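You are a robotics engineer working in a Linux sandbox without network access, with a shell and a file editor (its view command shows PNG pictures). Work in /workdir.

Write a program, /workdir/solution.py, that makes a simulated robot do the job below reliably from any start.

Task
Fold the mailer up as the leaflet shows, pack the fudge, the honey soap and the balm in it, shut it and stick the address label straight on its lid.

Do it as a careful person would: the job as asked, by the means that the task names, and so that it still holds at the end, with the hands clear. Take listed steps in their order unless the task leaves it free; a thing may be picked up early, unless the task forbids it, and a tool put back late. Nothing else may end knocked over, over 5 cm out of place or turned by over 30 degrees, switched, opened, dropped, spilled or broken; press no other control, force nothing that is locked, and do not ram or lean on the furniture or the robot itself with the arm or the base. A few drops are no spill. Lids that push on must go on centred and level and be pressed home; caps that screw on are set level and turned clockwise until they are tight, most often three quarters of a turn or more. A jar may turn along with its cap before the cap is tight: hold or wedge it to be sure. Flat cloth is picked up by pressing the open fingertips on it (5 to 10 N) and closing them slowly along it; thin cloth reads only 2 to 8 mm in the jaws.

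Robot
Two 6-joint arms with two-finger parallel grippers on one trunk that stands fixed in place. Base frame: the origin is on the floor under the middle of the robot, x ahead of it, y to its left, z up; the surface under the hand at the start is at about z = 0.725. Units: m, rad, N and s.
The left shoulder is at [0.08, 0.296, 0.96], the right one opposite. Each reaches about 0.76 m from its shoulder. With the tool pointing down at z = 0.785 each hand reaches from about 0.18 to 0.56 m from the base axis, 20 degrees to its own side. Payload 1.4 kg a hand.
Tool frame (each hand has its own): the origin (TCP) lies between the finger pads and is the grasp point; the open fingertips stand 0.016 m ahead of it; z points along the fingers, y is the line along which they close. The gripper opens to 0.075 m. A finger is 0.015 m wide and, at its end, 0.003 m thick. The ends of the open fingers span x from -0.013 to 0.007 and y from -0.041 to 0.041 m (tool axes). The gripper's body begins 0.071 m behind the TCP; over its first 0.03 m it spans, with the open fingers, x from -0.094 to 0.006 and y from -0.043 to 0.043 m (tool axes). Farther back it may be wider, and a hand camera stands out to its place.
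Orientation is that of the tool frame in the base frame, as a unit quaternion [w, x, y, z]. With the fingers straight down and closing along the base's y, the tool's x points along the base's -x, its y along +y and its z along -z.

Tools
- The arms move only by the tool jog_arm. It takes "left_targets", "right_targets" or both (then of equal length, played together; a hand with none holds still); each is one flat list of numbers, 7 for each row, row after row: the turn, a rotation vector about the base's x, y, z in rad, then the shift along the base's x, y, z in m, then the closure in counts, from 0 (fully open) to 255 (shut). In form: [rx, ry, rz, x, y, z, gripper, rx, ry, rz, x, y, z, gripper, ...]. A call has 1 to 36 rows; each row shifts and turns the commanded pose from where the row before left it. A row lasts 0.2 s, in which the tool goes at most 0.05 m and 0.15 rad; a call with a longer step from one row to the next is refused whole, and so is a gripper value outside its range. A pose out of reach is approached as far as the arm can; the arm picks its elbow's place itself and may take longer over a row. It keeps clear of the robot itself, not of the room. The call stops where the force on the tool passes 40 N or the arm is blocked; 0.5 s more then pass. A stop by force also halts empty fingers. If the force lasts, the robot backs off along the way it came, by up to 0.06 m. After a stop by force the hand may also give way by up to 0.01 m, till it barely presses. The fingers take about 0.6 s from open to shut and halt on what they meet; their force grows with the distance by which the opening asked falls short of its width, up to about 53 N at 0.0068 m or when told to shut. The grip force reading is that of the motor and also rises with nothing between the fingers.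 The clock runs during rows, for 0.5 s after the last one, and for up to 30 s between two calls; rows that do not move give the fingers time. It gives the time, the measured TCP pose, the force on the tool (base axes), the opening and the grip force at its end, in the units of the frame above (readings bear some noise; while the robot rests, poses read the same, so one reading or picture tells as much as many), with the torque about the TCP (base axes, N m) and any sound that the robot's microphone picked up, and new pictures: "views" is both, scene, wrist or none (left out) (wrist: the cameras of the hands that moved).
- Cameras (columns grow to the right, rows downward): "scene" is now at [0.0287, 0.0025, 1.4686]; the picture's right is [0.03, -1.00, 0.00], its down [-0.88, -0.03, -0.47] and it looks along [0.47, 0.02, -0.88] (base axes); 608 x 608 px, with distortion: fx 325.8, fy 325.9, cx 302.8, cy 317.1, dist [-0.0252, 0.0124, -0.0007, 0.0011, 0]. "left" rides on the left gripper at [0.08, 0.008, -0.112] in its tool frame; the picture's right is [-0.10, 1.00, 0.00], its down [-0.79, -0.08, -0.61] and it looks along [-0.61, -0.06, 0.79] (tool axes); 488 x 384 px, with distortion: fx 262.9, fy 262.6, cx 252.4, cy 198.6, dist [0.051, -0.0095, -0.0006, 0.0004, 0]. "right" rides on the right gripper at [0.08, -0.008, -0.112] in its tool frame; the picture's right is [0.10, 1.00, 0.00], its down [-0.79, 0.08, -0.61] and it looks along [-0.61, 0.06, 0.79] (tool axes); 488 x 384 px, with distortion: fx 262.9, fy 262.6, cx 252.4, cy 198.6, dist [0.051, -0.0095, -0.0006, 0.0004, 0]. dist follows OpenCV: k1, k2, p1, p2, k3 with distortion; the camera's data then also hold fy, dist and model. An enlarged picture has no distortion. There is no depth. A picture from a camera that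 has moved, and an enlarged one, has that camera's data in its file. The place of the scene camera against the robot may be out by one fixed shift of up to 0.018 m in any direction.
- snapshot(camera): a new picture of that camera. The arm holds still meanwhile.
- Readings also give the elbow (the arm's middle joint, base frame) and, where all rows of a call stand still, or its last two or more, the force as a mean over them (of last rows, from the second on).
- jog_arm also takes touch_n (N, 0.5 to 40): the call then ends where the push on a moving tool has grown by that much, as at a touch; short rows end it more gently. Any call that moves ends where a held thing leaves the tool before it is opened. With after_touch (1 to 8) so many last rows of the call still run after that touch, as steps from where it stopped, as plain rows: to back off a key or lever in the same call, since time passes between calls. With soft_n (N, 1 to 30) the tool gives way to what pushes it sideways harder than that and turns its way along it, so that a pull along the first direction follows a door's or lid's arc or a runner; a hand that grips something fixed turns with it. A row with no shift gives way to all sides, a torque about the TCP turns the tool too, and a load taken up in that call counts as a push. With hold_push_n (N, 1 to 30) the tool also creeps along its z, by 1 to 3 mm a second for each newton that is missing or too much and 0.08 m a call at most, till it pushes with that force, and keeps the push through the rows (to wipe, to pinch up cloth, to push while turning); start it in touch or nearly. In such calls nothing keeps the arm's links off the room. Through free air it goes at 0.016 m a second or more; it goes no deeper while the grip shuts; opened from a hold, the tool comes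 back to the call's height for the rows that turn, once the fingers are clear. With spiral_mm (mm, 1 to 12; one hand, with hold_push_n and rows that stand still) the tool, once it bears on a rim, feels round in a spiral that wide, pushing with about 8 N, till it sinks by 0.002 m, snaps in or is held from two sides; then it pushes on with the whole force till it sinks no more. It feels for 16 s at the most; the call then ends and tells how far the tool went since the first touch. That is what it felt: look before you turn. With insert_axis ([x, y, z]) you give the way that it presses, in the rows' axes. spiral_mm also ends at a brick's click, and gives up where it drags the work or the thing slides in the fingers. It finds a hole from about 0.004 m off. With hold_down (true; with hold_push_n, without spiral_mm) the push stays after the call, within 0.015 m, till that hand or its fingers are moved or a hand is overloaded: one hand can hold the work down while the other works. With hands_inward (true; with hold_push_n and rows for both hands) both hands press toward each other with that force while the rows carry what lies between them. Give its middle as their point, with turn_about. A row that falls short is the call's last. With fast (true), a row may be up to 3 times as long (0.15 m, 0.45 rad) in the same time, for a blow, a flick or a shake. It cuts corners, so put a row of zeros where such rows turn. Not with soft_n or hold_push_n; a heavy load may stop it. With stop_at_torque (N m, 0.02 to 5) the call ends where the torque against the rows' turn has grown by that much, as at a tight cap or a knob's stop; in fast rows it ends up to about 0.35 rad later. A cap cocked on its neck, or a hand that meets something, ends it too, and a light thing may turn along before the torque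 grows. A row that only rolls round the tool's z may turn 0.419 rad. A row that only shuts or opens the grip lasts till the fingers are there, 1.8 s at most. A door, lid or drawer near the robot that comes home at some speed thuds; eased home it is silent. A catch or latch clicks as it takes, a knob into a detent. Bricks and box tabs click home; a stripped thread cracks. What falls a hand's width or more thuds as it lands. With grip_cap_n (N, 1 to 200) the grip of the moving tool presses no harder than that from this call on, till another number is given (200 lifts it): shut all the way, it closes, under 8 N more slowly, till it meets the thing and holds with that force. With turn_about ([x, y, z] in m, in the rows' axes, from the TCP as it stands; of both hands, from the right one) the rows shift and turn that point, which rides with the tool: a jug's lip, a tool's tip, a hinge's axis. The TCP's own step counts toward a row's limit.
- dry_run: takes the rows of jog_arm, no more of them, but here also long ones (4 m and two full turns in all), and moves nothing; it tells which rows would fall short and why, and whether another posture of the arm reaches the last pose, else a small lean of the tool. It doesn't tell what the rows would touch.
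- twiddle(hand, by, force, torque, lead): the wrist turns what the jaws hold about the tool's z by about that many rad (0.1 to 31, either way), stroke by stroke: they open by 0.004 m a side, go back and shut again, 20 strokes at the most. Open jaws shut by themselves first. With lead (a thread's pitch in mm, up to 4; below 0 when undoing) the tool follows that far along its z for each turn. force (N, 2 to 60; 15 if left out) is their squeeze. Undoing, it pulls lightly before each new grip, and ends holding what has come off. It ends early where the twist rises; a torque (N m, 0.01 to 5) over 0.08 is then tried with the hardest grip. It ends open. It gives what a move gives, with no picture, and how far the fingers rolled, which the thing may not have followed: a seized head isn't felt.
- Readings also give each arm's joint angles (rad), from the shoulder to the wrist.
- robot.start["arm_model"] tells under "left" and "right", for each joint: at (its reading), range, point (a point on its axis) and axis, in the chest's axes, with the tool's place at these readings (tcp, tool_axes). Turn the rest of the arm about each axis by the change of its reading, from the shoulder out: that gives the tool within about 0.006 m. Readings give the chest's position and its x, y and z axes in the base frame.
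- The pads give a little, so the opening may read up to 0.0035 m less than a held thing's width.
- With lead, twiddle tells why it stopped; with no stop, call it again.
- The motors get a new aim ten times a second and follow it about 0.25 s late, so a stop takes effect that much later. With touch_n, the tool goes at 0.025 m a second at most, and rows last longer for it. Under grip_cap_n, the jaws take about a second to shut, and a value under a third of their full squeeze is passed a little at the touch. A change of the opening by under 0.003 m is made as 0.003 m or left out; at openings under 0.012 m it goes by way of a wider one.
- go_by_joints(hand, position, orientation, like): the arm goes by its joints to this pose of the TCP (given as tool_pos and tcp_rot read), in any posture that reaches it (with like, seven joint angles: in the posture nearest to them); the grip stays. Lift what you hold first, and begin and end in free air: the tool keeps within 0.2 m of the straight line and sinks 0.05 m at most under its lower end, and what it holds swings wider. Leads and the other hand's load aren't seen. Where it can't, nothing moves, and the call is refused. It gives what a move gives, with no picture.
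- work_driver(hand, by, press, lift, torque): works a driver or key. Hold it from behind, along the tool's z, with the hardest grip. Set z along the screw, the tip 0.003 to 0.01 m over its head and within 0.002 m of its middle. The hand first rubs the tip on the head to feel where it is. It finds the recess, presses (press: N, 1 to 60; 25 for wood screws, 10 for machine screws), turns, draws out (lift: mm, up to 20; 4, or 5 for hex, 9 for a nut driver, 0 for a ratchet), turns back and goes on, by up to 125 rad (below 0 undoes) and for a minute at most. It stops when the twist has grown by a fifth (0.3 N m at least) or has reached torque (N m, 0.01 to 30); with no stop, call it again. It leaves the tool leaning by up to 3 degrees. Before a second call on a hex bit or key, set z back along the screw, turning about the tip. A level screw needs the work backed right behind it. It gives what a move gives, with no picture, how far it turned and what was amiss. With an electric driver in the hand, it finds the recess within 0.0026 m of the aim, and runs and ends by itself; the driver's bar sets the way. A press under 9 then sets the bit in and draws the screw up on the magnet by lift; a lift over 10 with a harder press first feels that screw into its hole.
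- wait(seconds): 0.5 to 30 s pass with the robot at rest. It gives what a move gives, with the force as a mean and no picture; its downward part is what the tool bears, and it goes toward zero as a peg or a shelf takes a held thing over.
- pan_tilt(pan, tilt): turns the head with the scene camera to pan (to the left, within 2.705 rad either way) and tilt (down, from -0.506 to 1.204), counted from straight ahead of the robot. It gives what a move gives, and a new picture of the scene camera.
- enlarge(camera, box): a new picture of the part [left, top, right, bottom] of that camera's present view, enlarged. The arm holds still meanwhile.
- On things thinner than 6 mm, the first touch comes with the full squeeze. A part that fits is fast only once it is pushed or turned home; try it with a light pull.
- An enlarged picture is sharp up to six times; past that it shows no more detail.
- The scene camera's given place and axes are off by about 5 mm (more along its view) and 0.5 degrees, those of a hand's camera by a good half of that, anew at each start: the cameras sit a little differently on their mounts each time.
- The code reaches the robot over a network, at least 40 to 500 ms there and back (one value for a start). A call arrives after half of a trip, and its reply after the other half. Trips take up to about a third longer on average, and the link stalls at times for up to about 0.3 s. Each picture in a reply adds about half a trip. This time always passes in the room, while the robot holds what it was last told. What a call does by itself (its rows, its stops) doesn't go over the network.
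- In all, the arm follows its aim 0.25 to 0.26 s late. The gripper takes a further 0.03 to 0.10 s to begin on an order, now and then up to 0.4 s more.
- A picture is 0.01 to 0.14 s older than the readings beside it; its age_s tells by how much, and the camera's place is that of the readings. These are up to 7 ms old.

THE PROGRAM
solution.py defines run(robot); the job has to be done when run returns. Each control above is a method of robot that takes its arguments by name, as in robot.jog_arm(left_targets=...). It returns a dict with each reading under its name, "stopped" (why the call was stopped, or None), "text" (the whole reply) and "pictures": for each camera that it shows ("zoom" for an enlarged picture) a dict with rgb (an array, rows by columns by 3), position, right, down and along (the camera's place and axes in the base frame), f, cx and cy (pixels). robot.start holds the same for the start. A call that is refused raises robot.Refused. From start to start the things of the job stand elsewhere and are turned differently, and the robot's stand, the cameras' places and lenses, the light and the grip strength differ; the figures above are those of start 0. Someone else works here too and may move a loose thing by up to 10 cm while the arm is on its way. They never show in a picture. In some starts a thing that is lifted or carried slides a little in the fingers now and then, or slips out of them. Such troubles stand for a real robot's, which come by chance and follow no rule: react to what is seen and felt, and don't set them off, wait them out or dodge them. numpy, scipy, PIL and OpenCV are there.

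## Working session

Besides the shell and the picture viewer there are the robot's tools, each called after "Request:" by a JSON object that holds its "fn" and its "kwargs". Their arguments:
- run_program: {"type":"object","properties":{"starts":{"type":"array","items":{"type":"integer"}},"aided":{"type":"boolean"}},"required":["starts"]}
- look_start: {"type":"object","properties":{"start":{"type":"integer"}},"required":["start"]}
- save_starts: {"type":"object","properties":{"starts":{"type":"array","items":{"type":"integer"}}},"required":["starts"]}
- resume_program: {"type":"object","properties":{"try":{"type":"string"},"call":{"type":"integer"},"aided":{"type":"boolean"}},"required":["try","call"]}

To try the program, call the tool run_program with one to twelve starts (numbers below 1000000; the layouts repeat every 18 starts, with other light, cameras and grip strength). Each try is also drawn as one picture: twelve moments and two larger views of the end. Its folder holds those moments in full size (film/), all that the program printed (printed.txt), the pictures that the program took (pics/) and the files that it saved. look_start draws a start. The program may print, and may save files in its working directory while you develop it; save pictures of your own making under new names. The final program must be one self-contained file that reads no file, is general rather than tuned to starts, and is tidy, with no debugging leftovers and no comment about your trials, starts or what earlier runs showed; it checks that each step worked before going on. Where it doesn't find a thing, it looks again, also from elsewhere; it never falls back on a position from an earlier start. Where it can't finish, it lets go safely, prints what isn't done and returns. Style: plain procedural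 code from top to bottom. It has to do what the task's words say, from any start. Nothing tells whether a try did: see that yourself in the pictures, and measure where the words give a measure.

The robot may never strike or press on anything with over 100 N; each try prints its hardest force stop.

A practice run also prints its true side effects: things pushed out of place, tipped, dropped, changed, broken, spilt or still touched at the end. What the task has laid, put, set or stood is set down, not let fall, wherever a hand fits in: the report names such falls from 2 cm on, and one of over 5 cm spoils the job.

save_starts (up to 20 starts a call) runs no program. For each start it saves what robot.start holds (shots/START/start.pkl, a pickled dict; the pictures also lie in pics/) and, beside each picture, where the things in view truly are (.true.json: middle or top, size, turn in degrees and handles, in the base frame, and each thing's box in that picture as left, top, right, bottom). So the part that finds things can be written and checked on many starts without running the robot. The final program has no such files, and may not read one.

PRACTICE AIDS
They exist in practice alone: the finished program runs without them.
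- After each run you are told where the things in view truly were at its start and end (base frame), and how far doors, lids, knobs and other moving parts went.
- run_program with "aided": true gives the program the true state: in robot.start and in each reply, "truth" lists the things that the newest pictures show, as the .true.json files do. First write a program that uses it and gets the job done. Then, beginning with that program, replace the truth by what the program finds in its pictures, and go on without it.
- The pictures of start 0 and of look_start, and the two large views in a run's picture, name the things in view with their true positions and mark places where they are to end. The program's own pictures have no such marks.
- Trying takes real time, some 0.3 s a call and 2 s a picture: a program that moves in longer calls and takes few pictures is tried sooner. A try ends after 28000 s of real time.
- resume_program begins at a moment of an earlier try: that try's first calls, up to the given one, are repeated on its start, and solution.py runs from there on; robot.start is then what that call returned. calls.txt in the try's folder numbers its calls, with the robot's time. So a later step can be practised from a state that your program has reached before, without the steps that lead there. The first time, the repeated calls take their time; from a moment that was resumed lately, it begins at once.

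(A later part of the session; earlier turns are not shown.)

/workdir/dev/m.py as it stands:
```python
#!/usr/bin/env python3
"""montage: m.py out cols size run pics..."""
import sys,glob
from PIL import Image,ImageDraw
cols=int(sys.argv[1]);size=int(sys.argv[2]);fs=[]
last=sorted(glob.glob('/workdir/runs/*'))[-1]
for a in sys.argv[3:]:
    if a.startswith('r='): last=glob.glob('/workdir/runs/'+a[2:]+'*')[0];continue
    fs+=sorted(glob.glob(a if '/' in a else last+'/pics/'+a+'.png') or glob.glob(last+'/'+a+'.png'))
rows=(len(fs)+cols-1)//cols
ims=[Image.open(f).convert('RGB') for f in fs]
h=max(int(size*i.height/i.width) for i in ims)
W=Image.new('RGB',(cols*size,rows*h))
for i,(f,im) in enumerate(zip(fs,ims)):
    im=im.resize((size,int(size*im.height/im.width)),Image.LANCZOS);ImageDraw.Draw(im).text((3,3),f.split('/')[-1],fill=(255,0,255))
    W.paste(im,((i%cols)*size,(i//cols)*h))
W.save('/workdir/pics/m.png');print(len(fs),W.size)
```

```bash
cd /workdir; cat src/90_label.py src/95_job.py | cut -c1-200
```

```text
# ---------------------------------------------------------------- the label

LABEL_WAYS = [(swing, flip) for flip, swings in ((-1, (-30, -15, 0, -45, 15)), (1, (30, 45, 15, 60, 0))) for swing in swings]


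def label_spot():
    return S["box"] @ shift(0, -18, HEIGHT)


def pinching(label, way, tilt, bent, width=0.0):
    """The fingers, opened by width, with the lower one under the label's free end; they are tilted by one angle, the end is bent up by another."""
    swing, flip = way
    end = apply(turn(Y, bent, (-16, 0, 0)), (-42.5, 0, 0))
    return label @ shift(end) @ turn(Y, tilt) @ shift(12, 0, width / 2) @ turn(Z, swing) @ turn(X, 90 * flip) @ hand((0, 0, 0), 0, 90)


def lowest_tilt(label, way, obstacles, least, margin=4):
    """The flattest that the hand can lie at a label, and come and go, clear of the obstacles; infinite where it cannot."""
    def free(T):
        q = posture("right", T)
        return q is not None and ease("right", q) > margin and room("right", q, 20.0, obstacles) > 15

    for tilt in range(least, 61, 5):
        if all(free(up(rise, shift(-back * label[:3, 0]) @ pinching(label, way, tilt, 0))) for back, rise in ((0, 0), (30, 0), (35, 60), (0, 75))):
            return tilt
    return np.inf


def tilt_on_lid(way):
    """A rehearsal leaves more to spare, as the mailer will not come to lie just where it is planned."""
    return lowest_tilt(label_spot(), way, cKDTree(S["things"]["feeder"]), 25, 4 if S["robot"] else 11)


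def label_way():
    """The way to hold the label that lets the hand lie flattest at the feeder and over the lid, and its tilt at the feeder."""
    mailer = cKDTree(mailer_points(S["box"], S["angles"]))
    tilts = {way: lowest_tilt(up(75, S["seen"]["label"]), way, mailer, 15) for way in LABEL_WAYS}
    costs = {way: np.hypot(tilt, tilt_on_lid(way)) for way, tilt in tilts.items() if tilt < np.inf}
    expect(min(costs.values(), default=np.inf) < np.inf, "the label is out of reach")
    way = min(costs, key=costs.get)
    if not S["robot"]:
        cramp(90 - costs[way], 40)
    return way, tilts[way]


def take_label():
    """Bends up the end that stands out from the feeder, pinches it and peels the label off."""
    before = None
    for _ in range(4):
        label, (way, tilt) = up(75, find("label")), label_way()
        width = min(70.0, (18 + 30 * np.sin(np.radians(tilt))) / np.cos(np.radians(tilt)))
        travel({"right": up(50, shift(-28 * label[:3, 0]) @ pinching(label, way, tilt, 0))}, width)
        view = snapshot("right")
        quality, seen = fit_thing(view, "label", S["seen"]["label"], (2, 1, 0.4))
        print("   hover label", round(quality, 2), (inv(label) @ up(75, seen))[:3, 3], round(gap(label, seen)[1], 1), way, tilt, tilt_on_lid(way)); cv2.imwrite("label_hover.png", view["rgb"][..., ::-1
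        if (quality > 0.45 and max(gap(label, up(75, seen))) < 10) or (quality > 0.15 and before is not None and max(gap(label, before)) < 2):
            break
        before = label
        park("right")
    else:
        raise Failed("the label is not where it was seen")
    G = pinching(label, way, tilt, 0)
    go("right", shift(-28 * label[:3, 0]) @ G, G, speed=60, settle=1)
    lead("right", G, settle=1)
    lab("around")  #D
    bending = [pinching(label, way, tilt, bent, width) for bent in np.linspace(0, tilt, 4)]
    go("right", up(-8, bending[0]), *bending, speed=40)
    lab("bent")  #D
    S["way"] = way
    go("right", (pinching(label, way, tilt, tilt), 0.0), speed=20, settle=3, grip_cap_n=200)
    lab("shut")  #D
    go("right", *[up(rise, pinching(label, way, tilt, tilt)) for rise in (55, 75)], speed=40, settle=1)
    lab("lifted")  #D


def slide_in_hand(T, name, hinge=None):
    """How far the held label, which should be at T, has slid aside and turned in the fingers, going by the named part of it."""
    if not S["robot"]:
        return np.eye(4)
    view, part = close_up(block(T, 85, 60, 0), 8), shift((85 - THINGS[name][1]) / 2, 0, -75)
    behind = np.float32((view["yellow"] > 0.2) | (colour(view, "teal") > 0.5))
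    expect(sample(behind, project(view, block(T, 60, 50, 0))).mean() < 0.8, "the hand holds no label")
    quality, seen = fit_thing(view, name, T @ part, (4, 2, 1, 0.4), hinge)
    slide = inv(T) @ seen @ inv(part)
    aside, angle = slide[1, 3], heading(slide)
    print("   slide", round(quality, 2), slide[:3, 3], round(angle, 1))  #D
    return shift(0, aside, 0) @ turn(Z, angle) if quality > 0.4 and max(abs(aside), abs(angle)) < 25 else np.eye(4)


def lay_label(way):
    """Lays the label on the lid, far end first, and anew if it lies askew. The left hand pins it while the right one lets go."""
    def sloping(slope, height):
        return spot @ shift(42.5, 0, height) @ turn(Y, slope) @ shift(-42.5, 0, 0)

    def holding(slope, height):
        return sloping(slope, height) @ turn(Y, tilt - slope, (-16, 0, 0)) @ grip

    spot, tilt, grip = label_spot(), tilt_on_lid(way), pinching(np.eye(4), way, 0, 0)
    expect(tilt < np.inf, "the lid is out of reach")
    droop = tilt + 7
    S["right"]["load"] = [(*apply(inv(grip) @ turn(Y, 7, (-16, 0, 0)), (u, v, 0)), 13) for u in (-10, 12, 34) for v in (-22, 0, 22)]
    travel({"right": holding(droop, 35)})
    S["right"]["load"], S["way"] = [], None
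    lead("right", holding(droop, 10), settle=1)
    slide = slide_in_hand(sloping(droop, 10), "label", hinge=(-30, 0, 75))
    lab("above")  #D
    for again in range(3):
        if again:
            go("right", *[holding(s, 0) for s in np.linspace(1, droop, 5)], holding(droop, 10), speed=25)
            locate_mailer(lid=3)
            spot = label_spot()
        grip = inv(slide) @ grip
        for height in (10, 6):
            lead("right", holding(droop, height), settle=1)
        go("right", *[holding(s, 0) for s in np.linspace(droop, 1, 5)], speed=25, settle=1)
        slide = slide_in_hand(spot, "label's far end")
        lab("flat"); truth()  #D
        if abs(slide[1, 3]) < 8 and abs(heading(slide)) < 3.5:
            break
    hold("left", spot @ hand((24, 3, 0), -75, 32, -18), 8)
    lab("pinned")  #D
    go("right", 8.0, settle=2)
    go("right", shift(-25 * spot[:3, 0]) @ aim("right"), speed=20, settle=1)
    ease_off("left", rise=20)
    park("left")
    go("right", up(60, shift(-10 * spot[:3, 0]) @ aim("right")))
    park("right")
    lab("left")  #D


def press_label(spot):
    """Dabs the label on all over with both fingertips."""
    for u, v in ((12, 0), (-12, 0), (-12, 20), (12, 20), (12, -20), (-12, -20)):
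        dab = spot @ hand((u, v, 0), -90, 15)
        if gap(aim("left"), dab)[0] > 60:
            travel({"left": up(40, dab)})
        go("left", (up(14, dab), 42.0), up(4, dab), settle=1)
        bear_down("left", dab, 10)
        go("left", up(2, tip("left")), up(14, tip("left")), speed=60)
    go("left", up(60, aim("left")))
    park("left")
    lab("pressed")  #D


def label_on_lid():
    """The label's pose where it is seen on the lid; None where it is not."""
    spot = label_spot()
    quality, T = fit_thing(close_up(corners("lid", S["box"], S["angles"]), 16), "label", up(-75, spot))
    T = up(75, T @ turn(Z, wrap(heading(inv(spot) @ T), 180) - heading(inv(spot) @ T)))
    print("   on lid", round(quality, 2), (inv(spot) @ T)[:2, 3], round(heading(inv(spot) @ T), 1))  #D
    return T if quality > 0.45 and gap(spot, T)[0] < 70 else None


# ---------------------------------------------------------------- the job

def back_wall_steps():
    if S["angles"].get("back", 0) < 25:
        if S["angles"].get("left wing", 0) < 28:
            bend_wing()
        lift_lid()
    else:
        hold_floor()
    raise_back_wall()


def fold_ears(side):
    for wall in ("front", "back"):
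        if S["angles"].get(f"{side} {wall} ear", 0.0) < 70:
            fold_ear(side, wall)


def right_ear_steps():
    take_handle("left")
    fold_ears("right")
    park("right")
    leave_handle("left")


def left_side_steps():
    if "left inner" not in S["firm"]:
        take_handle("right")
        fold_ears("left")
        straighten_back_wall("left")
        fold_side("left")


def right_side_steps():
    if "right inner" not in S["firm"]:
        take_side_wall("left", 8)
        fold_side("right")
    S["firm"] |= {"front", "back"}
    S["angles"].update(front=90.0, back=90.0)


def tray_steps():
    raise_front_wall()
    right_ear_steps()
    left_side_steps()
    right_side_steps()


def slant_steps():
    take_side_wall("left", 30)
    lean_lid("right")
    leave_handle("left")


def tuck_steps():
    take_side_wall("left", 30)
    fold_tuck("right")
    leave_handle("left")


def wing_steps(side):
    take_side_wall(OTHER[side], 30)
    fold_wing(side)
    leave_handle(OTHER[side])


def lid_steps():
    hold_by_rim("left")
    shut_lid("right")


def label_steps():
    lay_label(label_way()[0])
    press_label(label_spot())


def without_goods():
    return {name: points for name, points in S["things"].items() if name not in GOODS}


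def arrange(steps, usual, most=600):
    """Takes the mailer to a good place for these steps, and the goods out of their way. Tells whether a place less cramped than most was found."""
    goal = best_place(steps, vec(*usual), things=without_goods())
    strain, busy = rehearse(steps, box=goal, things=without_goods())
    if strain > most:
        return False
    if not S["robot"]:
        S["box"] = goal
        mind(goal)
        return True
    way = np.vstack([mailer_points(blend(S["box"], goal, s), S["angles"]) for s in (0.25, 0.5, 0.75)])
    S["busy"] = np.vstack([np.c_[way, np.full(len(way), 10.0)], *busy])
    loose = sorted(set(GOODS) - S["inside"], key=lambda name: -S["seen"][name][1, 3])
    view = snapshot("scene") if loose else None
    for name in loose:
        if name not in S["things"] or (fit_thing(view, name, S["seen"][name], (2,))[0] < 0.4 and spot_thing(view, name) is not None):
            find(name)
    for name in loose:
        if min(out_of_the_way(S["things"][name])) < 12:
            set_aside(name)
    if goal is not S["box"]:
        move_mailer(goal)
    return True


def arranged(steps, *usual):
    arrange(steps, usual)
    steps()


def get_ready():
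    """Clears the room that the folding will take, drags the flat blank to where it begins, and looks at it anew if that is far off."""
    start = S["box"]
    S["later"] = np.vstack(rehearse(lambda: [step() for _, step in TRAY], things=without_goods(),
                                    angles={"back": 86.0, "lid": -28.0, "left wing": 28.0})[1])
    arrange(back_wall_steps, (315, -14, 3))
    if gap(start, S["box"])[0] > 60:
        for side in SIDES:
            calibrate(side, VIEWS[1::2])


def get_ready_to_pack():
    S["later"] = np.zeros((0, 4))
    if S["angles"]["lid"] > -19:
        arranged(slant_steps, 392, 12, 0)
    arrange(over_tray, (392, 15, 0))


def pack(name):
    if S["tries"]:
        get_ready_to_pack()
    if name not in S["inside"]:
        put_in(name)
    put_right(name)


def fold_wing_of(side):
    arranged(lambda: wing_steps(side), *{"right": (356, 42, 0), "left": (368, -18, 0)}[side])


def shut():
    """Shuts the lid in a place where the label can be laid on it. A wing that has sprung open is folded anew first."""
    for side in SIDES:
        if S["angles"][f"{side} wing"] < 88 and S["angles"]["lid"] < 15:
            fold_wing_of(side)
    if not arrange(lambda: (lid_steps(), label_steps()), (368, -18, 0), most=40):
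        arrange(lid_steps, (368, -18, 0))
    lid_steps()


def stick_label():
    spot = label_on_lid() if S["tries"] else None
    if spot is None:
        if not S["way"] or opening("right") > 2:
            if rehearse(label_steps, box=S["box"])[0] > 40:
                arrange(label_steps, (410, 0, 5))
            take_label()
        locate_mailer(lid=3)
        lay_label(S["way"])
    press_label(label_spot() if spot is None else spot)
    locate_mailer(lid=3)
    spot = label_on_lid()
    expect(spot is not None, "the label is not on the lid")
    expect(S["angles"]["lid"] > 83, "the lid has opened")
    far, angle = gap(spot, label_spot())
    if far > 15 or angle > 6:
        print(f"The label sits {far:.0f} mm and {angle:.0f} degrees off its place.")


TRAY = [
    ("place the mailer for folding", lambda: arrange(tray_steps, (385, 11, 0), most=70)),
    ("raise the front wall", lambda: arranged(raise_front_wall, 385, 11, 0)),
    ("fold the right ears in", lambda: arranged(right_ear_steps, 385, 11, 0)),
    ("fold the left ears and side wall", lambda: arranged(left_side_steps, 395, 11, 0)),
    ("fold the right side wall", lambda: arranged(right_side_steps, 400, 11, 0)),
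]
JOB = [
    ("measure the left arm", lambda: calibrate("left", VIEWS)),
    ("measure the right arm", lambda: calibrate("right", VIEWS)),
    ("make room", get_ready),
    ("raise the back wall", lambda: arranged(back_wall_steps, 315, -14, 3)),
    *TRAY,
    ("place the mailer for packing", get_ready_to_pack),
    ("pack the fudge", lambda: pack("fudge")),
    ("pack the honey soap", lambda: pack("soap")),
    ("pack the balm", lambda: pack("balm")),
    ("fold the tuck flap", lambda: arranged(tuck_steps, 392, 12, 0)),
    ("fold the right wing", lambda: fold_wing_of("right")),
    ("fold the left wing", lambda: fold_wing_of("left")),
    ("shut the lid", shut),
    ("stick the label on", stick_label),
]


def take_stock():
    """Finds the mailer again after a step has failed, with any of its loose panels perhaps otherwise than thought."""
    loose = [name for name in ("back", "lid", "front", "tuck", "left wing", "right wing", "left outer", "right outer") if name not in S["firm"]]
    half_rolled = [side_wall(side, 52, 46, 50) for side in SIDES if f"{side} inner" not in S["firm"]]
    locate_mailer(*[{name: angle} for name in loose for angle in (0.1, 40.0, 80.0)], *half_rolled)


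def attempt(what, step):
    """Does a step; where it fails, lets go, takes stock and tries again."""
    for S["tries"] in range(6):
        try:
            if S["tries"]:
                retreat()
                take_stock()
                show("stock"); truth()  #D
            return step()
        except Exception as why:
            print(f"Could not {what}: {why}.")
            if not isinstance(why, (Failed, S["robot"].Refused)): say("CRASH", traceback.format_exc()[-600:])  #D
            say("FAILED", what, str(why)[:100]); truth(look=True); photo("failed_" + SHORTS[what] + str(S["tries"]))  #D
    raise Failed(what)


def run(robot):
    undone = list(JOB)
    try:
        begin(robot)
        while undone:
            attempt(*undone[0])
            del undone[0]
        print("The mailer is folded, packed, shut and labelled.")
    except Exception as why:
            retreat()
        print(f"Gave up ({why}). Not done: " + ", ".join(what for what, _ in undone) + ".")
```

```bash
cd /workdir; ls -la --time-style=full-iso runs/157_start93/ | cut -c1-150; ls -la --time-style=full-iso runs/157_start93/pics | tail -30 | cut -c1-150; ls -ld --time-style=full-iso runs/157_start9*; ls -ld --time-style=full-iso runs/157_start8*
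```

```text
total 26620
drwxr-xr-x   4 agent agent    4096 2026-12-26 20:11:09.703331970 +0000 .
drwxr-xr-x 260 agent agent   12288 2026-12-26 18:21:33.495091615 +0000 ..
-rw-r--r--   1 agent agent   14948 1970-01-01 00:00:00.000000000 +0000 calls.txt
-rw-r--r--   1 agent agent  444683 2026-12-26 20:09:56.903329309 +0000 failed_label.png
-rw-r--r--   1 agent agent  458864 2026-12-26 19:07:41.855192796 +0000 failed_label0.png
-rw-r--r--   1 agent agent  446149 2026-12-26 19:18:13.003215864 +0000 failed_label1.png
-rw-r--r--   1 agent agent  459764 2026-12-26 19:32:00.903246123 +0000 failed_label2.png
-rw-r--r--   1 agent agent  444563 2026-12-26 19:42:36.547269356 +0000 failed_label3.png
-rw-r--r--   1 agent agent  458557 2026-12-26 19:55:55.631298562 +0000 failed_label4.png
-rw-r--r--   1 agent agent  444920 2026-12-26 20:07:33.287324060 +0000 failed_label5.png
-rw-r--r--   1 agent agent  421411 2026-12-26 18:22:29.879093676 +0000 failed_ready0.png
-rw-r--r--   1 agent agent  476694 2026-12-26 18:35:14.667121628 +0000 failed_shut0.png
drwxr-xr-x   2 agent agent    4096 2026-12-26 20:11:09.455331961 +0000 film
-rw-r--r--   1 agent agent 1239004 1970-01-01 00:00:00.000000000 +0000 film.png
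-rw-r--r--   1 agent agent  429217 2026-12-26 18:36:32.139124460 +0000 lab_above.png
-rw-r--r--   1 agent agent  467138 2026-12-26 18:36:14.535123816 +0000 lab_around.png
-rw-r--r--   1 agent agent  451362 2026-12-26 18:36:16.527123889 +0000 lab_bent.png
-rw-r--r--   1 agent agent  433096 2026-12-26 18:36:39.291124721 +0000 lab_flat.png
-rw-r--r--   1 agent agent  436082 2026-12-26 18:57:19.507170050 +0000 lab_left.png
-rw-r--r--   1 agent agent  449457 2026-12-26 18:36:23.603124148 +0000 lab_lifted.png
-rw-r--r--   1 agent agent  462958 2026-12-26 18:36:48.775125068 +0000 lab_pinned.png
-rw-r--r--   1 agent agent  458991 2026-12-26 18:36:19.707124005 +0000 lab_shut.png
-rw-r--r--   1 agent agent  261037 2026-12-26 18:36:12.223123732 +0000 label_hover.png
-rw-r--r--   1 agent agent   42687 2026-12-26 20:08:36.479326370 +0000 log.txt
-rw-r--r--   1 agent agent  464662 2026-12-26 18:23:52.663096702 +0000 look108.png
-rw-r--r--   1 agent agent  466638 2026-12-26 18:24:05.323097164 +0000 look122.png
-rw-r--r--   1 agent agent  465810 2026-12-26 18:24:22.947097808 +0000 look134.png
-rw-r--r--   1 agent agent  466328 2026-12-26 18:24:37.639098345 +0000 look146.png
-rw-r--r--   1 agent agent  494031 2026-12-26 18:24:52.435098886 +0000 look159.png
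-rw-r--r--   1 agent agent  466205 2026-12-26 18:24:56.363099030 +0000 look164.png
-rw-r--r--   1 agent agent  514893 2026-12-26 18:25:13.463099655 +0000 look180.png
-rw-r--r--   1 agent agent  475330 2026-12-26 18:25:36.383100492 +0000 look202.png
-rw-r--r--   1 agent agent  480515 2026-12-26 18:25:52.807101093 +0000 look218.png
-rw-r--r--   1 agent agent  484524 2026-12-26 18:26:05.403101553 +0000 look235.png
-rw-r--r--   1 agent agent  531917 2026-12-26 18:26:20.227102095 +0000 look252.png
-rw-r--r--   1 agent agent  496354 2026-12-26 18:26:36.355102684 +0000 look270.png
-rw-r--r--   1 agent agent  517338 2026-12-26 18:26:44.351102977 +0000 look278.png
-rw-r--r--   1 agent agent  501436 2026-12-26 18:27:20.315104291 +0000 look306.png
-rw-r--r--   1 agent agent  525921 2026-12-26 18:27:27.495104554 +0000 look313.png
-rw-r--r--   1 agent agent  531125 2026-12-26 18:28:17.219106371 +0000 look351.png
-rw-r--r--   1 agent agent  510224 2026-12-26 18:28:35.611107043 +0000 look366.png
-rw-r--r--   1 agent agent  494992 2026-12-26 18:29:03.387108058 +0000 look394.png
-rw-r--r--   1 agent agent  504895 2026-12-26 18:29:11.631108360 +0000 look401.png
-rw-r--r--   1 agent agent  522308 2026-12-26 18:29:26.563108905 +0000 look412.png
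-rw-r--r--   1 agent agent  517717 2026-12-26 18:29:50.939109796 +0000 look427.png
-rw-r--r--   1 agent agent  487624 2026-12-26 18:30:21.931110929 +0000 look458.png
-rw-r--r--   1 agent agent  496388 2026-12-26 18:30:41.499111644 +0000 look477.png
-rw-r--r--   1 agent agent  499824 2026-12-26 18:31:25.071113237 +0000 look517.png
-rw-r--r--   1 agent agent  502513 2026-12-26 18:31:47.191114045 +0000 look535.png
-rw-r--r--   1 agent agent  519002 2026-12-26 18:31:55.643114354 +0000 look541.png
-rw-r--r--   1 agent agent  529594 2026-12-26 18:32:38.499115920 +0000 look560.png
-rw-r--r--   1 agent agent  511022 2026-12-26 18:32:44.439116138 +0000 look566.png
-rw-r--r--   1 agent agent  498068 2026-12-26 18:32:57.843116627 +0000 look575.png
-rw-r--r--   1 agent agent  515668 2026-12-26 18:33:04.387116867 +0000 look580.png
drwxr-xr-x   2 agent agent   12288 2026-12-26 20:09:56.855785667 +0000 pics
-rw-r--r--   1 agent agent     706 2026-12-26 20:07:33.287324060 +0000 printed.txt
-rw-r--r--   1 agent agent  114002 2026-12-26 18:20:31.781546046 +0000 solution.py
-rw-r--r--   1 agent agent  203886 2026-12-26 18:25:36.393989190 +0000 state_back.pkl
-rw-r--r--   1 agent agent   81278 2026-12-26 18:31:48.186038369 +0000 state_balm.pkl
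-rw-r--r--   1 agent agent   59844 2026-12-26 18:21:17.639429443 +0000 state_cal left.pkl
-rw-r--r--   1 agent agent   66601 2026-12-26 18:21:59.837542478 +0000 state_calibrate.pkl
-rw-r--r--   1 agent agent  196780 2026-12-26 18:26:36.362295846 +0000 state_front.pkl
-rw-r--r--   1 agent agent   85672 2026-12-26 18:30:42.459111679 +0000 state_fudge.pkl
-rw-r--r--   1 agent agent  203629 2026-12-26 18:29:03.392012462 +0000 state_lside.pkl
-rw-r--r--   1 agent agent   97191 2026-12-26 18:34:33.643120129 +0000 state_lwing.pkl
-rw-r--r--   1 agent agent  203099 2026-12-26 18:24:37.654112671 +0000 state_ready.pkl
-rw-r--r--   1 agent agent  192973 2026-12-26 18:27:20.326409225 +0000 state_rears.pkl
-rw-r--r--   1 agent agent  199883 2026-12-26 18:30:21.936448090 +0000 state_rside.pkl
-rw-r--r--   1 agent agent   97191 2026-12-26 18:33:46.759455122 +0000 state_rwing.pkl
-rw-r--r--   1 agent agent  250149 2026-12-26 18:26:05.410210450 +0000 state_second.pkl
-rw-r--r--   1 agent agent   93275 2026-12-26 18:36:05.268412816 +0000 state_shut.pkl
-rw-r--r--   1 agent agent   83106 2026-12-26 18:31:25.945335975 +0000 state_soap.pkl
-rw-r--r--   1 agent agent   88465 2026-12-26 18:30:23.257529242 +0000 state_topack.pkl
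-rw-r--r--   1 agent agent   95509 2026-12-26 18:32:44.443116138 +0000 state_tuck.pkl
-rw-r--r--   1 agent agent  472920 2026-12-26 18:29:18.843108623 +0000 under.png
-rw-r--r-- 1 agent agent    201 1970-01-01 00:00:00.000000000 +0000 784_zoom.json
-rw-r--r-- 1 agent agent 456350 1970-01-01 00:00:00.000000000 +0000 784_zoom.png
-rw-r--r-- 1 agent agent    201 1970-01-01 00:00:00.000000000 +0000 785_zoom.json
-rw-r--r-- 1 agent agent 439848 1970-01-01 00:00:00.000000000 +0000 785_zoom.png
-rw-r--r-- 1 agent agent    201 1970-01-01 00:00:00.000000000 +0000 786_zoom.json
-rw-r--r-- 1 agent agent 440086 1970-01-01 00:00:00.000000000 +0000 786_zoom.png
-rw-r--r-- 1 agent agent    200 1970-01-01 00:00:00.000000000 +0000 789_zoom.json
-rw-r--r-- 1 agent agent 468984 1970-01-01 00:00:00.000000000 +0000 789_zoom.png
-rw-r--r-- 1 agent agent    201 1970-01-01 00:00:00.000000000 +0000 790_zoom.json
-rw-r--r-- 1 agent agent 464480 1970-01-01 00:00:00.000000000 +0000 790_zoom.png
-rw-r--r-- 1 agent agent    200 1970-01-01 00:00:00.000000000 +0000 792_zoom.json
-rw-r--r-- 1 agent agent 463184 1970-01-01 00:00:00.000000000 +0000 792_zoom.png
-rw-r--r-- 1 agent agent    200 1970-01-01 00:00:00.000000000 +0000 793_zoom.json
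-rw-r--r-- 1 agent agent 455406 1970-01-01 00:00:00.000000000 +0000 793_zoom.png
-rw-r--r-- 1 agent agent    201 1970-01-01 00:00:00.000000000 +0000 794_zoom.json
-rw-r--r-- 1 agent agent 440014 1970-01-01 00:00:00.000000000 +0000 794_zoom.png
-rw-r--r-- 1 agent agent    201 1970-01-01 00:00:00.000000000 +0000 795_zoom.json
-rw-r--r-- 1 agent agent 440193 1970-01-01 00:00:00.000000000 +0000 795_zoom.png
-rw-r--r-- 1 agent agent    200 1970-01-01 00:00:00.000000000 +0000 797_zoom.json
-rw-r--r-- 1 agent agent 467993 1970-01-01 00:00:00.000000000 +0000 797_zoom.png
-rw-r--r-- 1 agent agent    201 1970-01-01 00:00:00.000000000 +0000 798_zoom.json
-rw-r--r-- 1 agent agent 463577 1970-01-01 00:00:00.000000000 +0000 798_zoom.png
-rw-r--r-- 1 agent agent    200 1970-01-01 00:00:00.000000000 +0000 800_zoom.json
-rw-r--r-- 1 agent agent 463022 1970-01-01 00:00:00.000000000 +0000 800_zoom.png
-rw-r--r-- 1 agent agent    201 1970-01-01 00:00:00.000000000 +0000 801_zoom.json
-rw-r--r-- 1 agent agent 455629 1970-01-01 00:00:00.000000000 +0000 801_zoom.png
-rw-r--r-- 1 agent agent    200 1970-01-01 00:00:00.000000000 +0000 802_zoom.json
-rw-r--r-- 1 agent agent 462894 1970-01-01 00:00:00.000000000 +0000 802_zoom.png
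-rw-r--r-- 1 agent agent    201 1970-01-01 00:00:00.000000000 +0000 803_zoom.json
-rw-r--r-- 1 agent agent 455464 1970-01-01 00:00:00.000000000 +0000 803_zoom.png
drwxr-xr-x 4 agent agent 4096 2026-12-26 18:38:13.743128173 +0000 runs/157_start90
drwxr-xr-x 4 agent agent 4096 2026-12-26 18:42:03.899136585 +0000 runs/157_start91
drwxr-xr-x 4 agent agent 4096 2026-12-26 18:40:59.035134215 +0000 runs/157_start92
drwxr-xr-x 4 agent agent 4096 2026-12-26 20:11:09.703331970 +0000 runs/157_start93
drwxr-xr-x 4 agent agent 4096 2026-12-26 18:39:55.195131881 +0000 runs/157_start94
drwxr-xr-x 4 agent agent 4096 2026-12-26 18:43:36.235139960 +0000 runs/157_start95
drwxr-xr-x 4 agent agent 4096 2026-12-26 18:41:49.715136067 +0000 runs/157_start96
drwxr-xr-x 4 agent agent 4096 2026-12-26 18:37:00.767125506 +0000 runs/157_start85
drwxr-xr-x 4 agent agent 4096 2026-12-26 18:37:05.571125682 +0000 runs/157_start86
drwxr-xr-x 4 agent agent 4096 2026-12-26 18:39:49.131131660 +0000 runs/157_start87
drwxr-xr-x 4 agent agent 4096 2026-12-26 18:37:43.303127061 +0000 runs/157_start88
drwxr-xr-x 4 agent agent 4096 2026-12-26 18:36:26.695124261 +0000 runs/157_start89
```

```bash
cd /workdir; cat src/20_arm.py | cut -c1-200; cat src/48_route.py | cut -c1-200
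```

```text
# ---------------------------------------------------------------- arms

def read_arm(start, side):
    """Kinematic model of an arm. Its tool point is the middle of the fingertips."""
    m = start["arm_model"][side]
    chest = 1e3 * np.array(start["chest position"])
    tcp = pose(squared_up(np.array(m["tool_axes"]).T), 1e3 * np.array(m["tcp"]) + chest)
    arm = {"at": np.array(m["at"])[JOINTS], "range": np.array(m["range"])[JOINTS],
           "point": 1e3 * np.array(m["point"])[JOINTS] + chest, "axis": unit(np.array(m["axis"])[JOINTS]),
           "tip": tcp @ shift(0, 0, TIP), "error": np.zeros(18), "views": [], "width": OPEN, "lost": False, "load": []}
    arm["eye"] = inv(arm["tip"]) @ given_camera(start["pictures"][side])
    arm["aim"] = np.array(start[side + "_joint angles"])[JOINTS]
    arm["sent"] = read_tcp(start, side)
    return arm


def read_tcp(reply, side):
    w, *v = reply[side + "_tcp_rot"]
    n = np.linalg.norm(v)
    return pose(rodrigues(np.array(v) / n * 2 * np.arctan2(n, w)), 1e3 * np.array(reply[side + "_tool_pos"]))


def chain(arm, q):
    """Fingertip pose, joint points and joint axes of the nominal arm."""
    R, t, points, axes = np.eye(3), np.zeros(3), [], []
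    for point, axis, angle in zip(arm["point"], arm["axis"], q - arm["at"]):
        points.append(R @ point + t)
        axes.append(R @ axis)
        R = R @ rodrigues(axis * angle)
        t = points[-1] - R @ point
    return pose(R, t) @ arm["tip"], np.array(points), np.array(axes)


def mount(arm, error):
    return shift(arm["point"][0]) @ twist(error[6:12]) @ shift(-arm["point"][0])


def true_tip(arm, q, error=None):
    error = arm["error"] if error is None else error
    return mount(arm, error) @ chain(arm, q + error[:6])[0]


def true_eye(arm, q, error=None):
    error = arm["error"] if error is None else error
    return true_tip(arm, q, error) @ arm["eye"] @ twist(error[12:])


def solve(arm, T, q=None):
    """Joint readings that truly bring the fingertips to T, and how far (mm) they fall short."""
    offset = arm["error"][:6]
    goal = inv(mount(arm, arm["error"])) @ T
    q = np.array(arm["aim"] if q is None else q)
    low, high = arm["range"].T + [[0.02], [-0.02]]
    for _ in range(40):
        now, points, axes = chain(arm, q + offset)
        e = np.r_[goal[:3, 3] - now[:3, 3], 150 * rotvec(goal[:3, :3] @ now[:3, :3].T)]
        if np.linalg.norm(e) < 0.02:
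            break
        J = np.vstack([np.cross(axes, now[:3, 3] - points).T, 150 * axes.T])
        step = J.T @ np.linalg.solve(J @ J.T + 25 * np.eye(6), e)
        q = np.clip(q + step * min(1, 0.4 / np.abs(step).max()), low, high)
    return q, np.linalg.norm(e)


def joints(side):
    return np.array(S["reply"][side + "_joint angles"])[JOINTS] if S["robot"] else S[side]["aim"]


def tip(side):
    """Where the fingertips truly are."""
    return true_tip(S[side], joints(side))


def aim(side):
    """Where the fingertips were last told to be."""
    return true_tip(S[side], S[side]["aim"])


def lag(side):
    return gap(tip(side), aim(side))[0]


def opening(side):
    return 1e3 * S["reply"][side + "_gripper_width"]


def force(side):
    return np.array(S["reply"][side + "_contact_force"])


def posture(side, T):
    """Joint readings for a pose, in the arm's usual posture; None where it is out of reach."""
    q, short = solve(S[side], T, S[side]["at"])
    return q if short < 0.5 else None


def place_and_width(item, place, width):
    """A path's items are poses (reached in a straight line), joint readings, openings, or pairs of a place and an opening."""
    return item if isinstance(item, tuple) else (place, item) if np.isscalar(item) else (item, width)


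def waypoints(side, path, speed):
    """Cuts a path into rows of joint readings and opening, beginning with the present ones."""
    arm = S[side]
    T, width, q = aim(side), arm["width"], arm["aim"]
    rows = [np.r_[q, width]]
    for item in path:
        place, goal_width = place_and_width(item, T, width)
        by_joints, start = place.ndim == 1, q
        goal = true_tip(arm, place) if by_joints else place
        far, angle = gap(T, goal)
        if by_joints:
            passed = [true_tip(arm, start + s * (place - start)) for s in np.linspace(0, 1, 9)]
            far, angle = 8 * np.max([gap(A, B) for A, B in zip(passed, passed[1:])], 0)
        count = max(1, int(np.ceil(max(far / (0.2 * speed), angle / min(8.0, 0.2 * speed), abs(goal_width - width) / 25) - 1e-3)))
        for s in np.arange(1, count + 1) / count:
            q, short = (start + s * (place - start), 0) if by_joints else solve(arm, blend(T, goal, s), q)
            expect(short < 8, f"the {side} hand cannot reach {np.round(goal[:3, 3])}")
            rows.append(np.r_[q, width + (goal_width - width) * s])
        T, width = goal, goal_width
    return np.array(rows)


def targets(side, rows):
    """The robot's relative rows for these joint readings and openings."""
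    arm, flat = S[side], []
    for row in rows:
        T = chain(arm, row[:6])[0] @ shift(0, 0, -TIP)
        w, d = rotvec(T[:3, :3] @ arm["sent"][:3, :3].T), (T[:3, 3] - arm["sent"][:3, 3]) / 1e3
        w, d = w * min(1, 0.149 / (np.linalg.norm(w) + 1e-9)), d * min(1, 0.0498 / (np.linalg.norm(d) + 1e-9))
        arm["sent"] = pose(rodrigues(w) @ arm["sent"][:3, :3], arm["sent"][:3, 3] + 1e3 * d)
        arm["aim"], arm["width"] = row[:6], row[6]
        flat += [*map(float, w), *map(float, d), float(np.clip(255 * (1 - row[6] / OPEN), 0, 255))]
    return flat


def move(paths, speed=150.0, settle=0, **options):
    """Plays a path for one hand or both ({side: path}); the shorter one is stretched to end with the other.

    A call that is cut short leaves the robot's command where the hand is. Where that came only from easing a pinch, the rest is played on.
    """
    if not S["robot"]:
        return mime(paths)
    plans = {side: waypoints(side, paths.get(side, ()), speed) for side in SIDES}
    count = max(len(rows) for rows in plans.values()) - 1
    shares = np.r_[np.arange(1, count + 1) / count, np.ones(settle)]
    plans = {side: np.stack([np.interp(shares, np.linspace(0, 1, len(rows)), column) for column in rows.T], 1) for side, rows in plans.items()}
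    moving, first, stops = list(paths), 0, 0
    while (left := len(shares) - first) > 0:
        size = int(np.ceil(left / np.ceil(left / 36)))
        reply = S["reply"] = S["robot"].jog_arm(**options, **{side + "_targets": targets(side, plans[side][first:first + size]) for side in moving})
        S["clicks"] += reply["text"].count("click")
        if reply["stopped"]:
            row = re.search(r"row (\d+)", reply["stopped"])
            moving, size, stops = SIDES, int(row[1]) - 1 if row else size - 1, stops + 1
        if reply["stopped"] or any("out of reach" in key for key in reply):
            for side in moving:
                S[side].update(aim=joints(side), sent=chain(S[side], joints(side))[0] @ shift(0, 0, -TIP), lost=True)
        if reply["stopped"]:
            expect("left the tool" in reply["stopped"] and stops < 3 and not S["left"]["load"], reply["stopped"])
        first += size


def go(side, *path, **options):
    move({side: path}, **options)


def pause(seconds):
    if S["robot"]:
        S["reply"] = S["robot"].wait(seconds=seconds)


# ---------------------------------------------------------------- keeping clear of things

BODY = np.array([(86, 0, -135, 20), *[(x, y, -86, 12) for x in (-4, -33, -62, -90) for y in (-43, 0, 43)], (-44, 0, -125, 31),
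                 (-44, 0, -152, 31), (-44, 0, -180, 31), (-82, 0, -110, 15), (15, 0, -138, 8), (50, 0, -136, 8)], float)
FINGER = np.array([(1, 2, -5, 6), (-5, 3, -19, 11), (-3, 5, -38, 10), (-25, 5, -40, 13), (-4, 9, -60, 12), (-28, 9, -60, 14),
                   (-52, 9, -64, 14)], float)
DETOURS = sorted(itertools.product((0, -70, -140), (0, 70, 140, -70), (0, 60, 120, 200)), key=np.linalg.norm)


def bulk(side, q, width):
    """Middles and radii of balls that fill camera, hand, fingers, load, wrist and forearm, in this order."""
    T, points, axes = chain(S[side], q)
    finger = FINGER + (0, width / 2, 0, 0)
    balls = np.vstack([BODY, finger, finger * (1, -1, 1, 1), *S[side]["load"]])
    wrist = apply(T, (-44, 0, -183)) - 45 * axes[4]
    arm = [wrist, (wrist + points[3]) / 2, *np.linspace(points[3], points[2], 6)]
    return np.vstack([apply(T, balls[:, :3]), arm]), np.r_[balls[:, 3], [39] * len(arm)]


def true_bulk(side, q, width):
    arm = S[side]
    p, r = bulk(side, q + arm["error"][:6], width)
    return apply(mount(arm, arm["error"]), p), r


def ease(side, q):
    """How comfortable a posture is: the least of the degrees left in the joints and the millimetres to the robot and the table."""
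    low, high = S[side]["range"].T
    p, r = bulk(side, q, 0.0)
    _, points, _ = chain(S[side], q)
    margins = r + np.r_[26, [10] * (len(p) - 9), [0] * 8]
    trunk = np.hypot(np.maximum(p[:, 0] - 151, 0), np.maximum(np.abs(p[:, 2] - 827) - 20, 0))
    column = np.vstack([np.linspace(points[0] * (1, 1, 0) + 850 * Z, points[1], 5), np.linspace(points[1], points[2], 8)])
    own = np.linalg.norm(p[:-6, None] - column, axis=2).min(1) - margins[:-6] - 40
    p, r = true_bulk(side, q, 0.0)
    table = (p[:, 2] - r)[np.r_[:len(BODY), -8:0]].min() - TABLE + 4
    return min(np.degrees(np.minimum(q - low, high - q)).min(), (trunk - margins).min(), own.min(), table)


def leeway(side, T):
    q = posture(side, T)
    return -100.0 if q is None else ease(side, q)


def block(T, length, width, height):
    """Points that fill a block standing on T."""
    return apply(T, list(itertools.product(*(np.linspace(a, b, int((b - a) / 14) + 2) for a, b in
                                             ((-length / 2, length / 2), (-width / 2, width / 2), (0, height))))))


def panel_points(outline):
    grid = itertools.product(*(np.arange(a + 7, b, 14) for a, b in zip(outline.min(0), outline.max(0))))
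    inner = [(u, v, CARD / 2) for u, v in grid if cv2.pointPolygonTest(outline.astype(np.float32), (float(u), float(v)), False) > 0]
    return np.vstack([*inner, rim_samples(outline, 9.0)[0]] if inner else [rim_samples(outline, 9.0)[0]])


SHEETS = {name: panel_points(panel[3]) for name, panel in PANELS.items()}


def mailer_points(box, angles):
    return np.vstack([apply(box @ panel_pose(name, angles), SHEETS[name]) for name in PANELS])


def room(side, q, width, tree):
    """How far (mm) the arm keeps from these obstacles."""
    p, r = true_bulk(side, q, width)
    return (tree.query(p)[0] - r).min()


def apart(side, q, width):
    """How far (mm) the arm keeps from the other one."""
    other = OTHER[side]
    (p, r), (p2, r2) = bulk(side, q, width), bulk(other, S[other]["aim"], S[other]["width"])
    return (np.linalg.norm(p[:, None] - p2, axis=2) - r[:, None] - r2).min()


def route(side, goal, width):
    """Postures that lead to the goal posture clear of everything, by the smallest detour that does."""
    arm, tree = S[side], cKDTree(np.vstack([mailer_points(S["box"], S["angles"]), *S["things"].values()]))

    def margin(q):
        return min(room(side, q, width, tree), apart(side, q, width) - 5, ease(side, q) + 18, true_tip(arm, q)[2, 3] - TABLE)

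    def worst(stops, bar):
        least = np.inf
        for a, b in zip(stops, stops[1:]):
            for s in np.linspace(0, 1, int(np.abs(b - a).max() / 0.05) + 3)[1:]:
                least = min(least, margin(a + s * (b - a)))
                if least < bar:
                    return least
        return least

    wanted, best = min(22, margin(arm["aim"]) - 3, margin(goal) - 3), (-np.inf, None)
    for (x, y, z), shares in itertools.product(DETOURS, ((0.5,), (0, 1), (0.75,), (0.25,))):
        by = [arm["aim"] + s * (goal - arm["aim"]) for s in shares]
        stops = [solve(arm, shift(x, SIGN[side] * y, z) @ true_tip(arm, q), q)[0] for q in by] + [goal]
        best = max(best, (worst([arm["aim"], *stops], best[0]), stops), key=lambda found: found[0])
        if best[0] >= wanted:
            break
    if (x, y, z) != (0, 0, 0): print("   detour", side, (x, y, z), shares, round(best[0]), round(wanted))  #D
    expect(best[0] >= min(0, wanted - 5), f"the {side} hand finds no free way")
    return best[1]


def travel(goals, width=None):
    """Takes each hand ({side: pose}) through free air. After a stop, the robot is told the goal outright as well."""
    for side, goal in goals.items():
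        arm, q = S[side], posture(side, goal)
        expect(q is not None, f"the {side} hand cannot reach {np.round(goal[:3, 3])}")
        wide = arm["width"] if width is None else width
        if np.abs(q - arm["aim"]).max() > 0.002 or wide != arm["width"]:
            stops = route(side, q, max(wide, arm["width"])) if S["robot"] else [q]
            go(side, *[(stop, wide) for stop in stops], speed=220, settle=1)
        if arm["lost"] and S["robot"]:
            T = chain(arm, q)[0] @ shift(0, 0, -TIP)
            w = rotvec(T)
            half = np.linalg.norm(w) / 2
            with contextlib.suppress(S["robot"].Refused):
                S["reply"] = S["robot"].go_by_joints(hand=side, position=(T[:3, 3] / 1e3).tolist(), like=np.insert(q, 2, 0.0).tolist(),
                                                     orientation=np.r_[np.cos(half), np.sin(half) * unit(w)].tolist())
                arm.update(aim=q, sent=T, lost=False)
        expect(gap(tip(side), goal)[0] < 30, f"the {side} hand did not get to {np.round(goal[:3, 3])}")


def park_pose(side):
    return hand((300, SIGN[side] * 480, 980), SIGN[side] * 20, 15)


def park(*sides):
    travel({side: park_pose(side) for side in sides})


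# ---------------------------------------------------------------- rehearsing steps, to choose where to do them

def on_top(point):
    """How far inside the table's edge a point lies."""
    return cv2.pointPolygonTest(S["table"], (float(point[0]), float(point[1])), True)


def cramp(margin, wanted):
    S["strain"] += max(0.0, wanted - margin) ** 2 / wanted
    if DEBUG and margin < wanted - 1: S["why"].append((round(max(0.0, wanted - margin) ** 2 / wanted), [f.name for f in traceback.extract_stack()[-5:-1]], wanted, round(margin)))  #D
    expect(S["strain"] < S["bar"], "too cramped")


def mime(paths):
    """Takes the hands along their paths in thought only."""
    for side, path in paths.items():
        arm = S[side]
        for item in path:
            place, arm["width"] = place_and_width(item, arm["aim"], arm["width"])
            arm["aim"], short = (place, 0.0) if place.ndim == 1 else solve(arm, place)
            cramp(ease(side, arm["aim"]) - short, 6)
            cramp(room(side, arm["aim"], arm["width"], S["tree"]), 15)
            cramp(apart(side, arm["aim"], arm["width"]) + S["closeness"], 15)
            S["swept"].append(np.c_[true_bulk(side, arm["aim"], arm["width"])])
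            if (p := aim(side)[:3, 3])[2] < TABLE + 8:
                cramp(on_top(p), 12)


def mind(box):
    """Checks, in a rehearsal, that the mailer would lie on the table and clear of other things."""
    if not S["robot"]:
        points = mailer_points(box, S["angles"])
        S["swept"].append(np.c_[points, np.full(len(points), 10.0)])
        cramp(40 * S["tree"].query(points, distance_upper_bound=20)[0].min(), 640)
        cramp(min(on_top(p) for p in apply(box, [(-30, -90, 0), (-30, 90, 0)])), 10)


def rehearse(steps, bar=np.inf, **state):
    """How cramped these steps would be from the present state with these changes (0 is best), and balls that fill the room they take."""
    real = dict(S)
    S.update({side: dict(S[side]) for side in SIDES}, robot=None, strain=0.0, swept=[], bar=bar, closeness=25 * bool(state), **state)
    S.update(angles=dict(S["angles"]), firm=set(S["firm"]), things=dict(S["things"]), tree=cKDTree(np.vstack([*S["things"].values(), 0 * X])))
    S["why"] = WHY; WHY.clear()  #D
    try:
        if state:
            mind(S["box"])
        steps()
        return S["strain"], S["swept"]
    except Failed as why:
        WHY.append((999, str(why)))  #D
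        return np.inf, S["swept"]
    finally:
        S.clear()
        S.update(real)


def least_cramped(choices, steps):
    """The choice with which steps(choice) is least cramped; of nearly equal ones, the earliest."""
    best = (np.inf, choices[0])
    for choice in choices:
        best = min(best, (rehearse(lambda: steps(choice), best[0] - 0.5)[0], choice), key=lambda found: found[0])
        if best[0] < 0.5:
            break
    return best[1]


def lying(x, y, yaw):
    return shift(x, y, TABLE) @ turn(Z, yaw)


def best_place(steps, usual, **state):
    """The place for the mailer where these steps are least cramped: where it lies, or one round a usual place (x, y, yaw)."""
    def oddness(offset):
        return np.linalg.norm(np.multiply(offset, (0.06, 0.03, 0.25)))

    def cost(offset):
        if offset not in costs:
            bar = min(costs.values(), default=np.inf) - oddness(offset)
            costs[offset] = oddness(offset) + rehearse(steps, bar, box=lying(*usual + offset), **state)[0]
        return costs[offset]

    usual, costs = usual + np.r_[(S["left"]["error"][9:11] + S["right"]["error"][9:11]) / 2, 0], {}
    staying = oddness(np.r_[S["box"][:2, 3], heading(S["box"])] - usual) + rehearse(steps, box=S["box"], **state)[0] - 5
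    if staying < 0:
        return S["box"]
    best = min(sorted(itertools.product((0, -32, 32, 64), (0, -48, 48, 96, 144), (0, 16, -16)), key=oddness), key=cost)
    for step in (2, 1):
        moves = [s * step * d for d in np.diag((8, 12, 4)) for s in (1, -1)]
        while cost(better := min((tuple(best + d) for d in moves), key=cost)) < cost(best):
            best = better
    if DEBUG: print("  place", usual + best, round(cost(best), 1), "staying", round(staying, 1), len(costs), rehearse(steps, box=lying(*usual + best), **state) and sorted(WHY, reverse=True)[:3])  #D
    return S["box"] if staying <= cost(best) else lying(*usual + best)
```

```bash
cd /workdir; python dev/m.py 2 600 r=157_start93 lab_pinned lab_left failed_label0 failed_label5; sed -n 715,735p runs/157_start93/calls.txt; grep -c go_by_joints runs/157_start93/calls.txt; grep -n "SHORT\|stop" runs/157_start93/log.txt | tail -8 | cut -c1-250; cat runs/157_start93/printed.txt; cat dev/build.py | head -120
```

```text
4 (1200, 1200)
715 1247.7 s enlarge
716 1251.6 s jog_arm
717 1253.1 s jog_arm
718 1254.5 s jog_arm
719 1254.7 s enlarge
720 1256.1 s jog_arm
721 1258.3 s jog_arm
722 1259.6 s jog_arm
723 1260.5 s jog_arm
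724 1264.2 s jog_arm
725 1265.5 s jog_arm
726 1269.8 s jog_arm
727 1270.0 s enlarge
728 1274.8 s enlarge
729 1275.1 s enlarge
730 1279.5 s enlarge
731 1279.8 s enlarge
732 1280.1 s enlarge
733 1280.7 s enlarge
734 1285.0 s enlarge
735 1285.3 s enlarge
9
6:   [SHORT] 22 left  row 8 (row 8: the arm would meet the robot's body; short by 0.006 m and 0.035 rad)
12:   [SHORT] 46 right row 11 (row 11: the arm would meet the robot's body; short by 0.004 m and 0.122 rad)
19:   [stop] 68 stopped in row 4 (left hand): the held thing left the tool; the commanded pose is now the measured one
20:Could not make room: stopped in row 4 (left hand): the held thing left the tool; the commanded pose is now the measured one.
61:   [SHORT] 178 left  row 1 (row 1: the arm can't take that pose from this posture; short by 0.0 m and 0.052 rad)
143:   [stop] 358 stopped in row 2 (left hand): the held thing left the tool; the commanded pose is now the measured one
188:   [stop] 419 stopped in row 2 (right hand): the held thing left the tool; the commanded pose is now the measured one
FAILED make room stopped in row 4 (left hand): the held thing left the tool; the commanded pose is now the measured o
FAILED shut the lid the lid has jammed
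FAILED stick the label on the controller broke the call off; the robot may have moved
FAILED stick the label on the controller broke the call off; the robot may have moved
FAILED stick the label on the controller broke the call off; the robot may have moved
FAILED stick the label on the controller broke the call off; the robot may have moved
FAILED stick the label on the controller broke the call off; the robot may have moved
FAILED stick the label on the controller broke the call off; the robot may have moved
GAVE UP label stick the label on
#!/usr/bin/env python3
"""build.py EXPERIMENT [RUN MARK]  -> solution.py"""
import os,sys,glob,pickle,zlib,base64
src=''.join(open(f).read() for f in sorted(glob.glob('/workdir/src/*.py')))
FINAL=sys.argv[1]=='final'
if FINAL: src=''.join(l for l in src.splitlines(True) if not l.rstrip().endswith('#D'))
else: src+=open('/workdir/dev/devtools.py').read()
if len(sys.argv)>2:
    B=[]
    for run,mark in zip(sys.argv[2::2],sys.argv[3::2]):
        d=glob.glob(f'/workdir/runs/{run}*')[0]
        b=open(f'{d}/state_{mark}.pkl','rb').read();B.append(base64.b64encode(zlib.compress(b)));print('resume',d.split('/')[-1],'call',pickle.loads(b)[0])
    src+='STATE=%r\n'%B
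if not FINAL: src+='V=%s\n'%os.environ.get('V','None')+open(f'/workdir/dev/{sys.argv[1]}.py').read()
compile(src,'s','exec')
open('/workdir/solution.py','w').write(src)
import symtable, builtins
def undefined(src):
    top=symtable.symtable(src,'s','exec'); known={s.get_name() for s in top.get_symbols() if s.is_assigned() or s.is_imported() or s.is_namespace()}|set(dir(builtins))|{'STATE'}
    def walk(t):
        for s in t.get_symbols():
            if s.is_global() and s.is_referenced() and s.get_name() not in known: print('UNDEFINED',s.get_name(),'in',t.get_name())
        for c in t.get_children(): walk(c)
    walk(top)
undefined(src)

if FINAL:
    import re
    for n in re.findall(r'^(?:def )?([A-Za-z_]+)(?:\(| =)',src,re.M):
        if n!='run' and len(re.findall(r'\b'+n+r'\b',src))<2: print('UNUSED',n)
```

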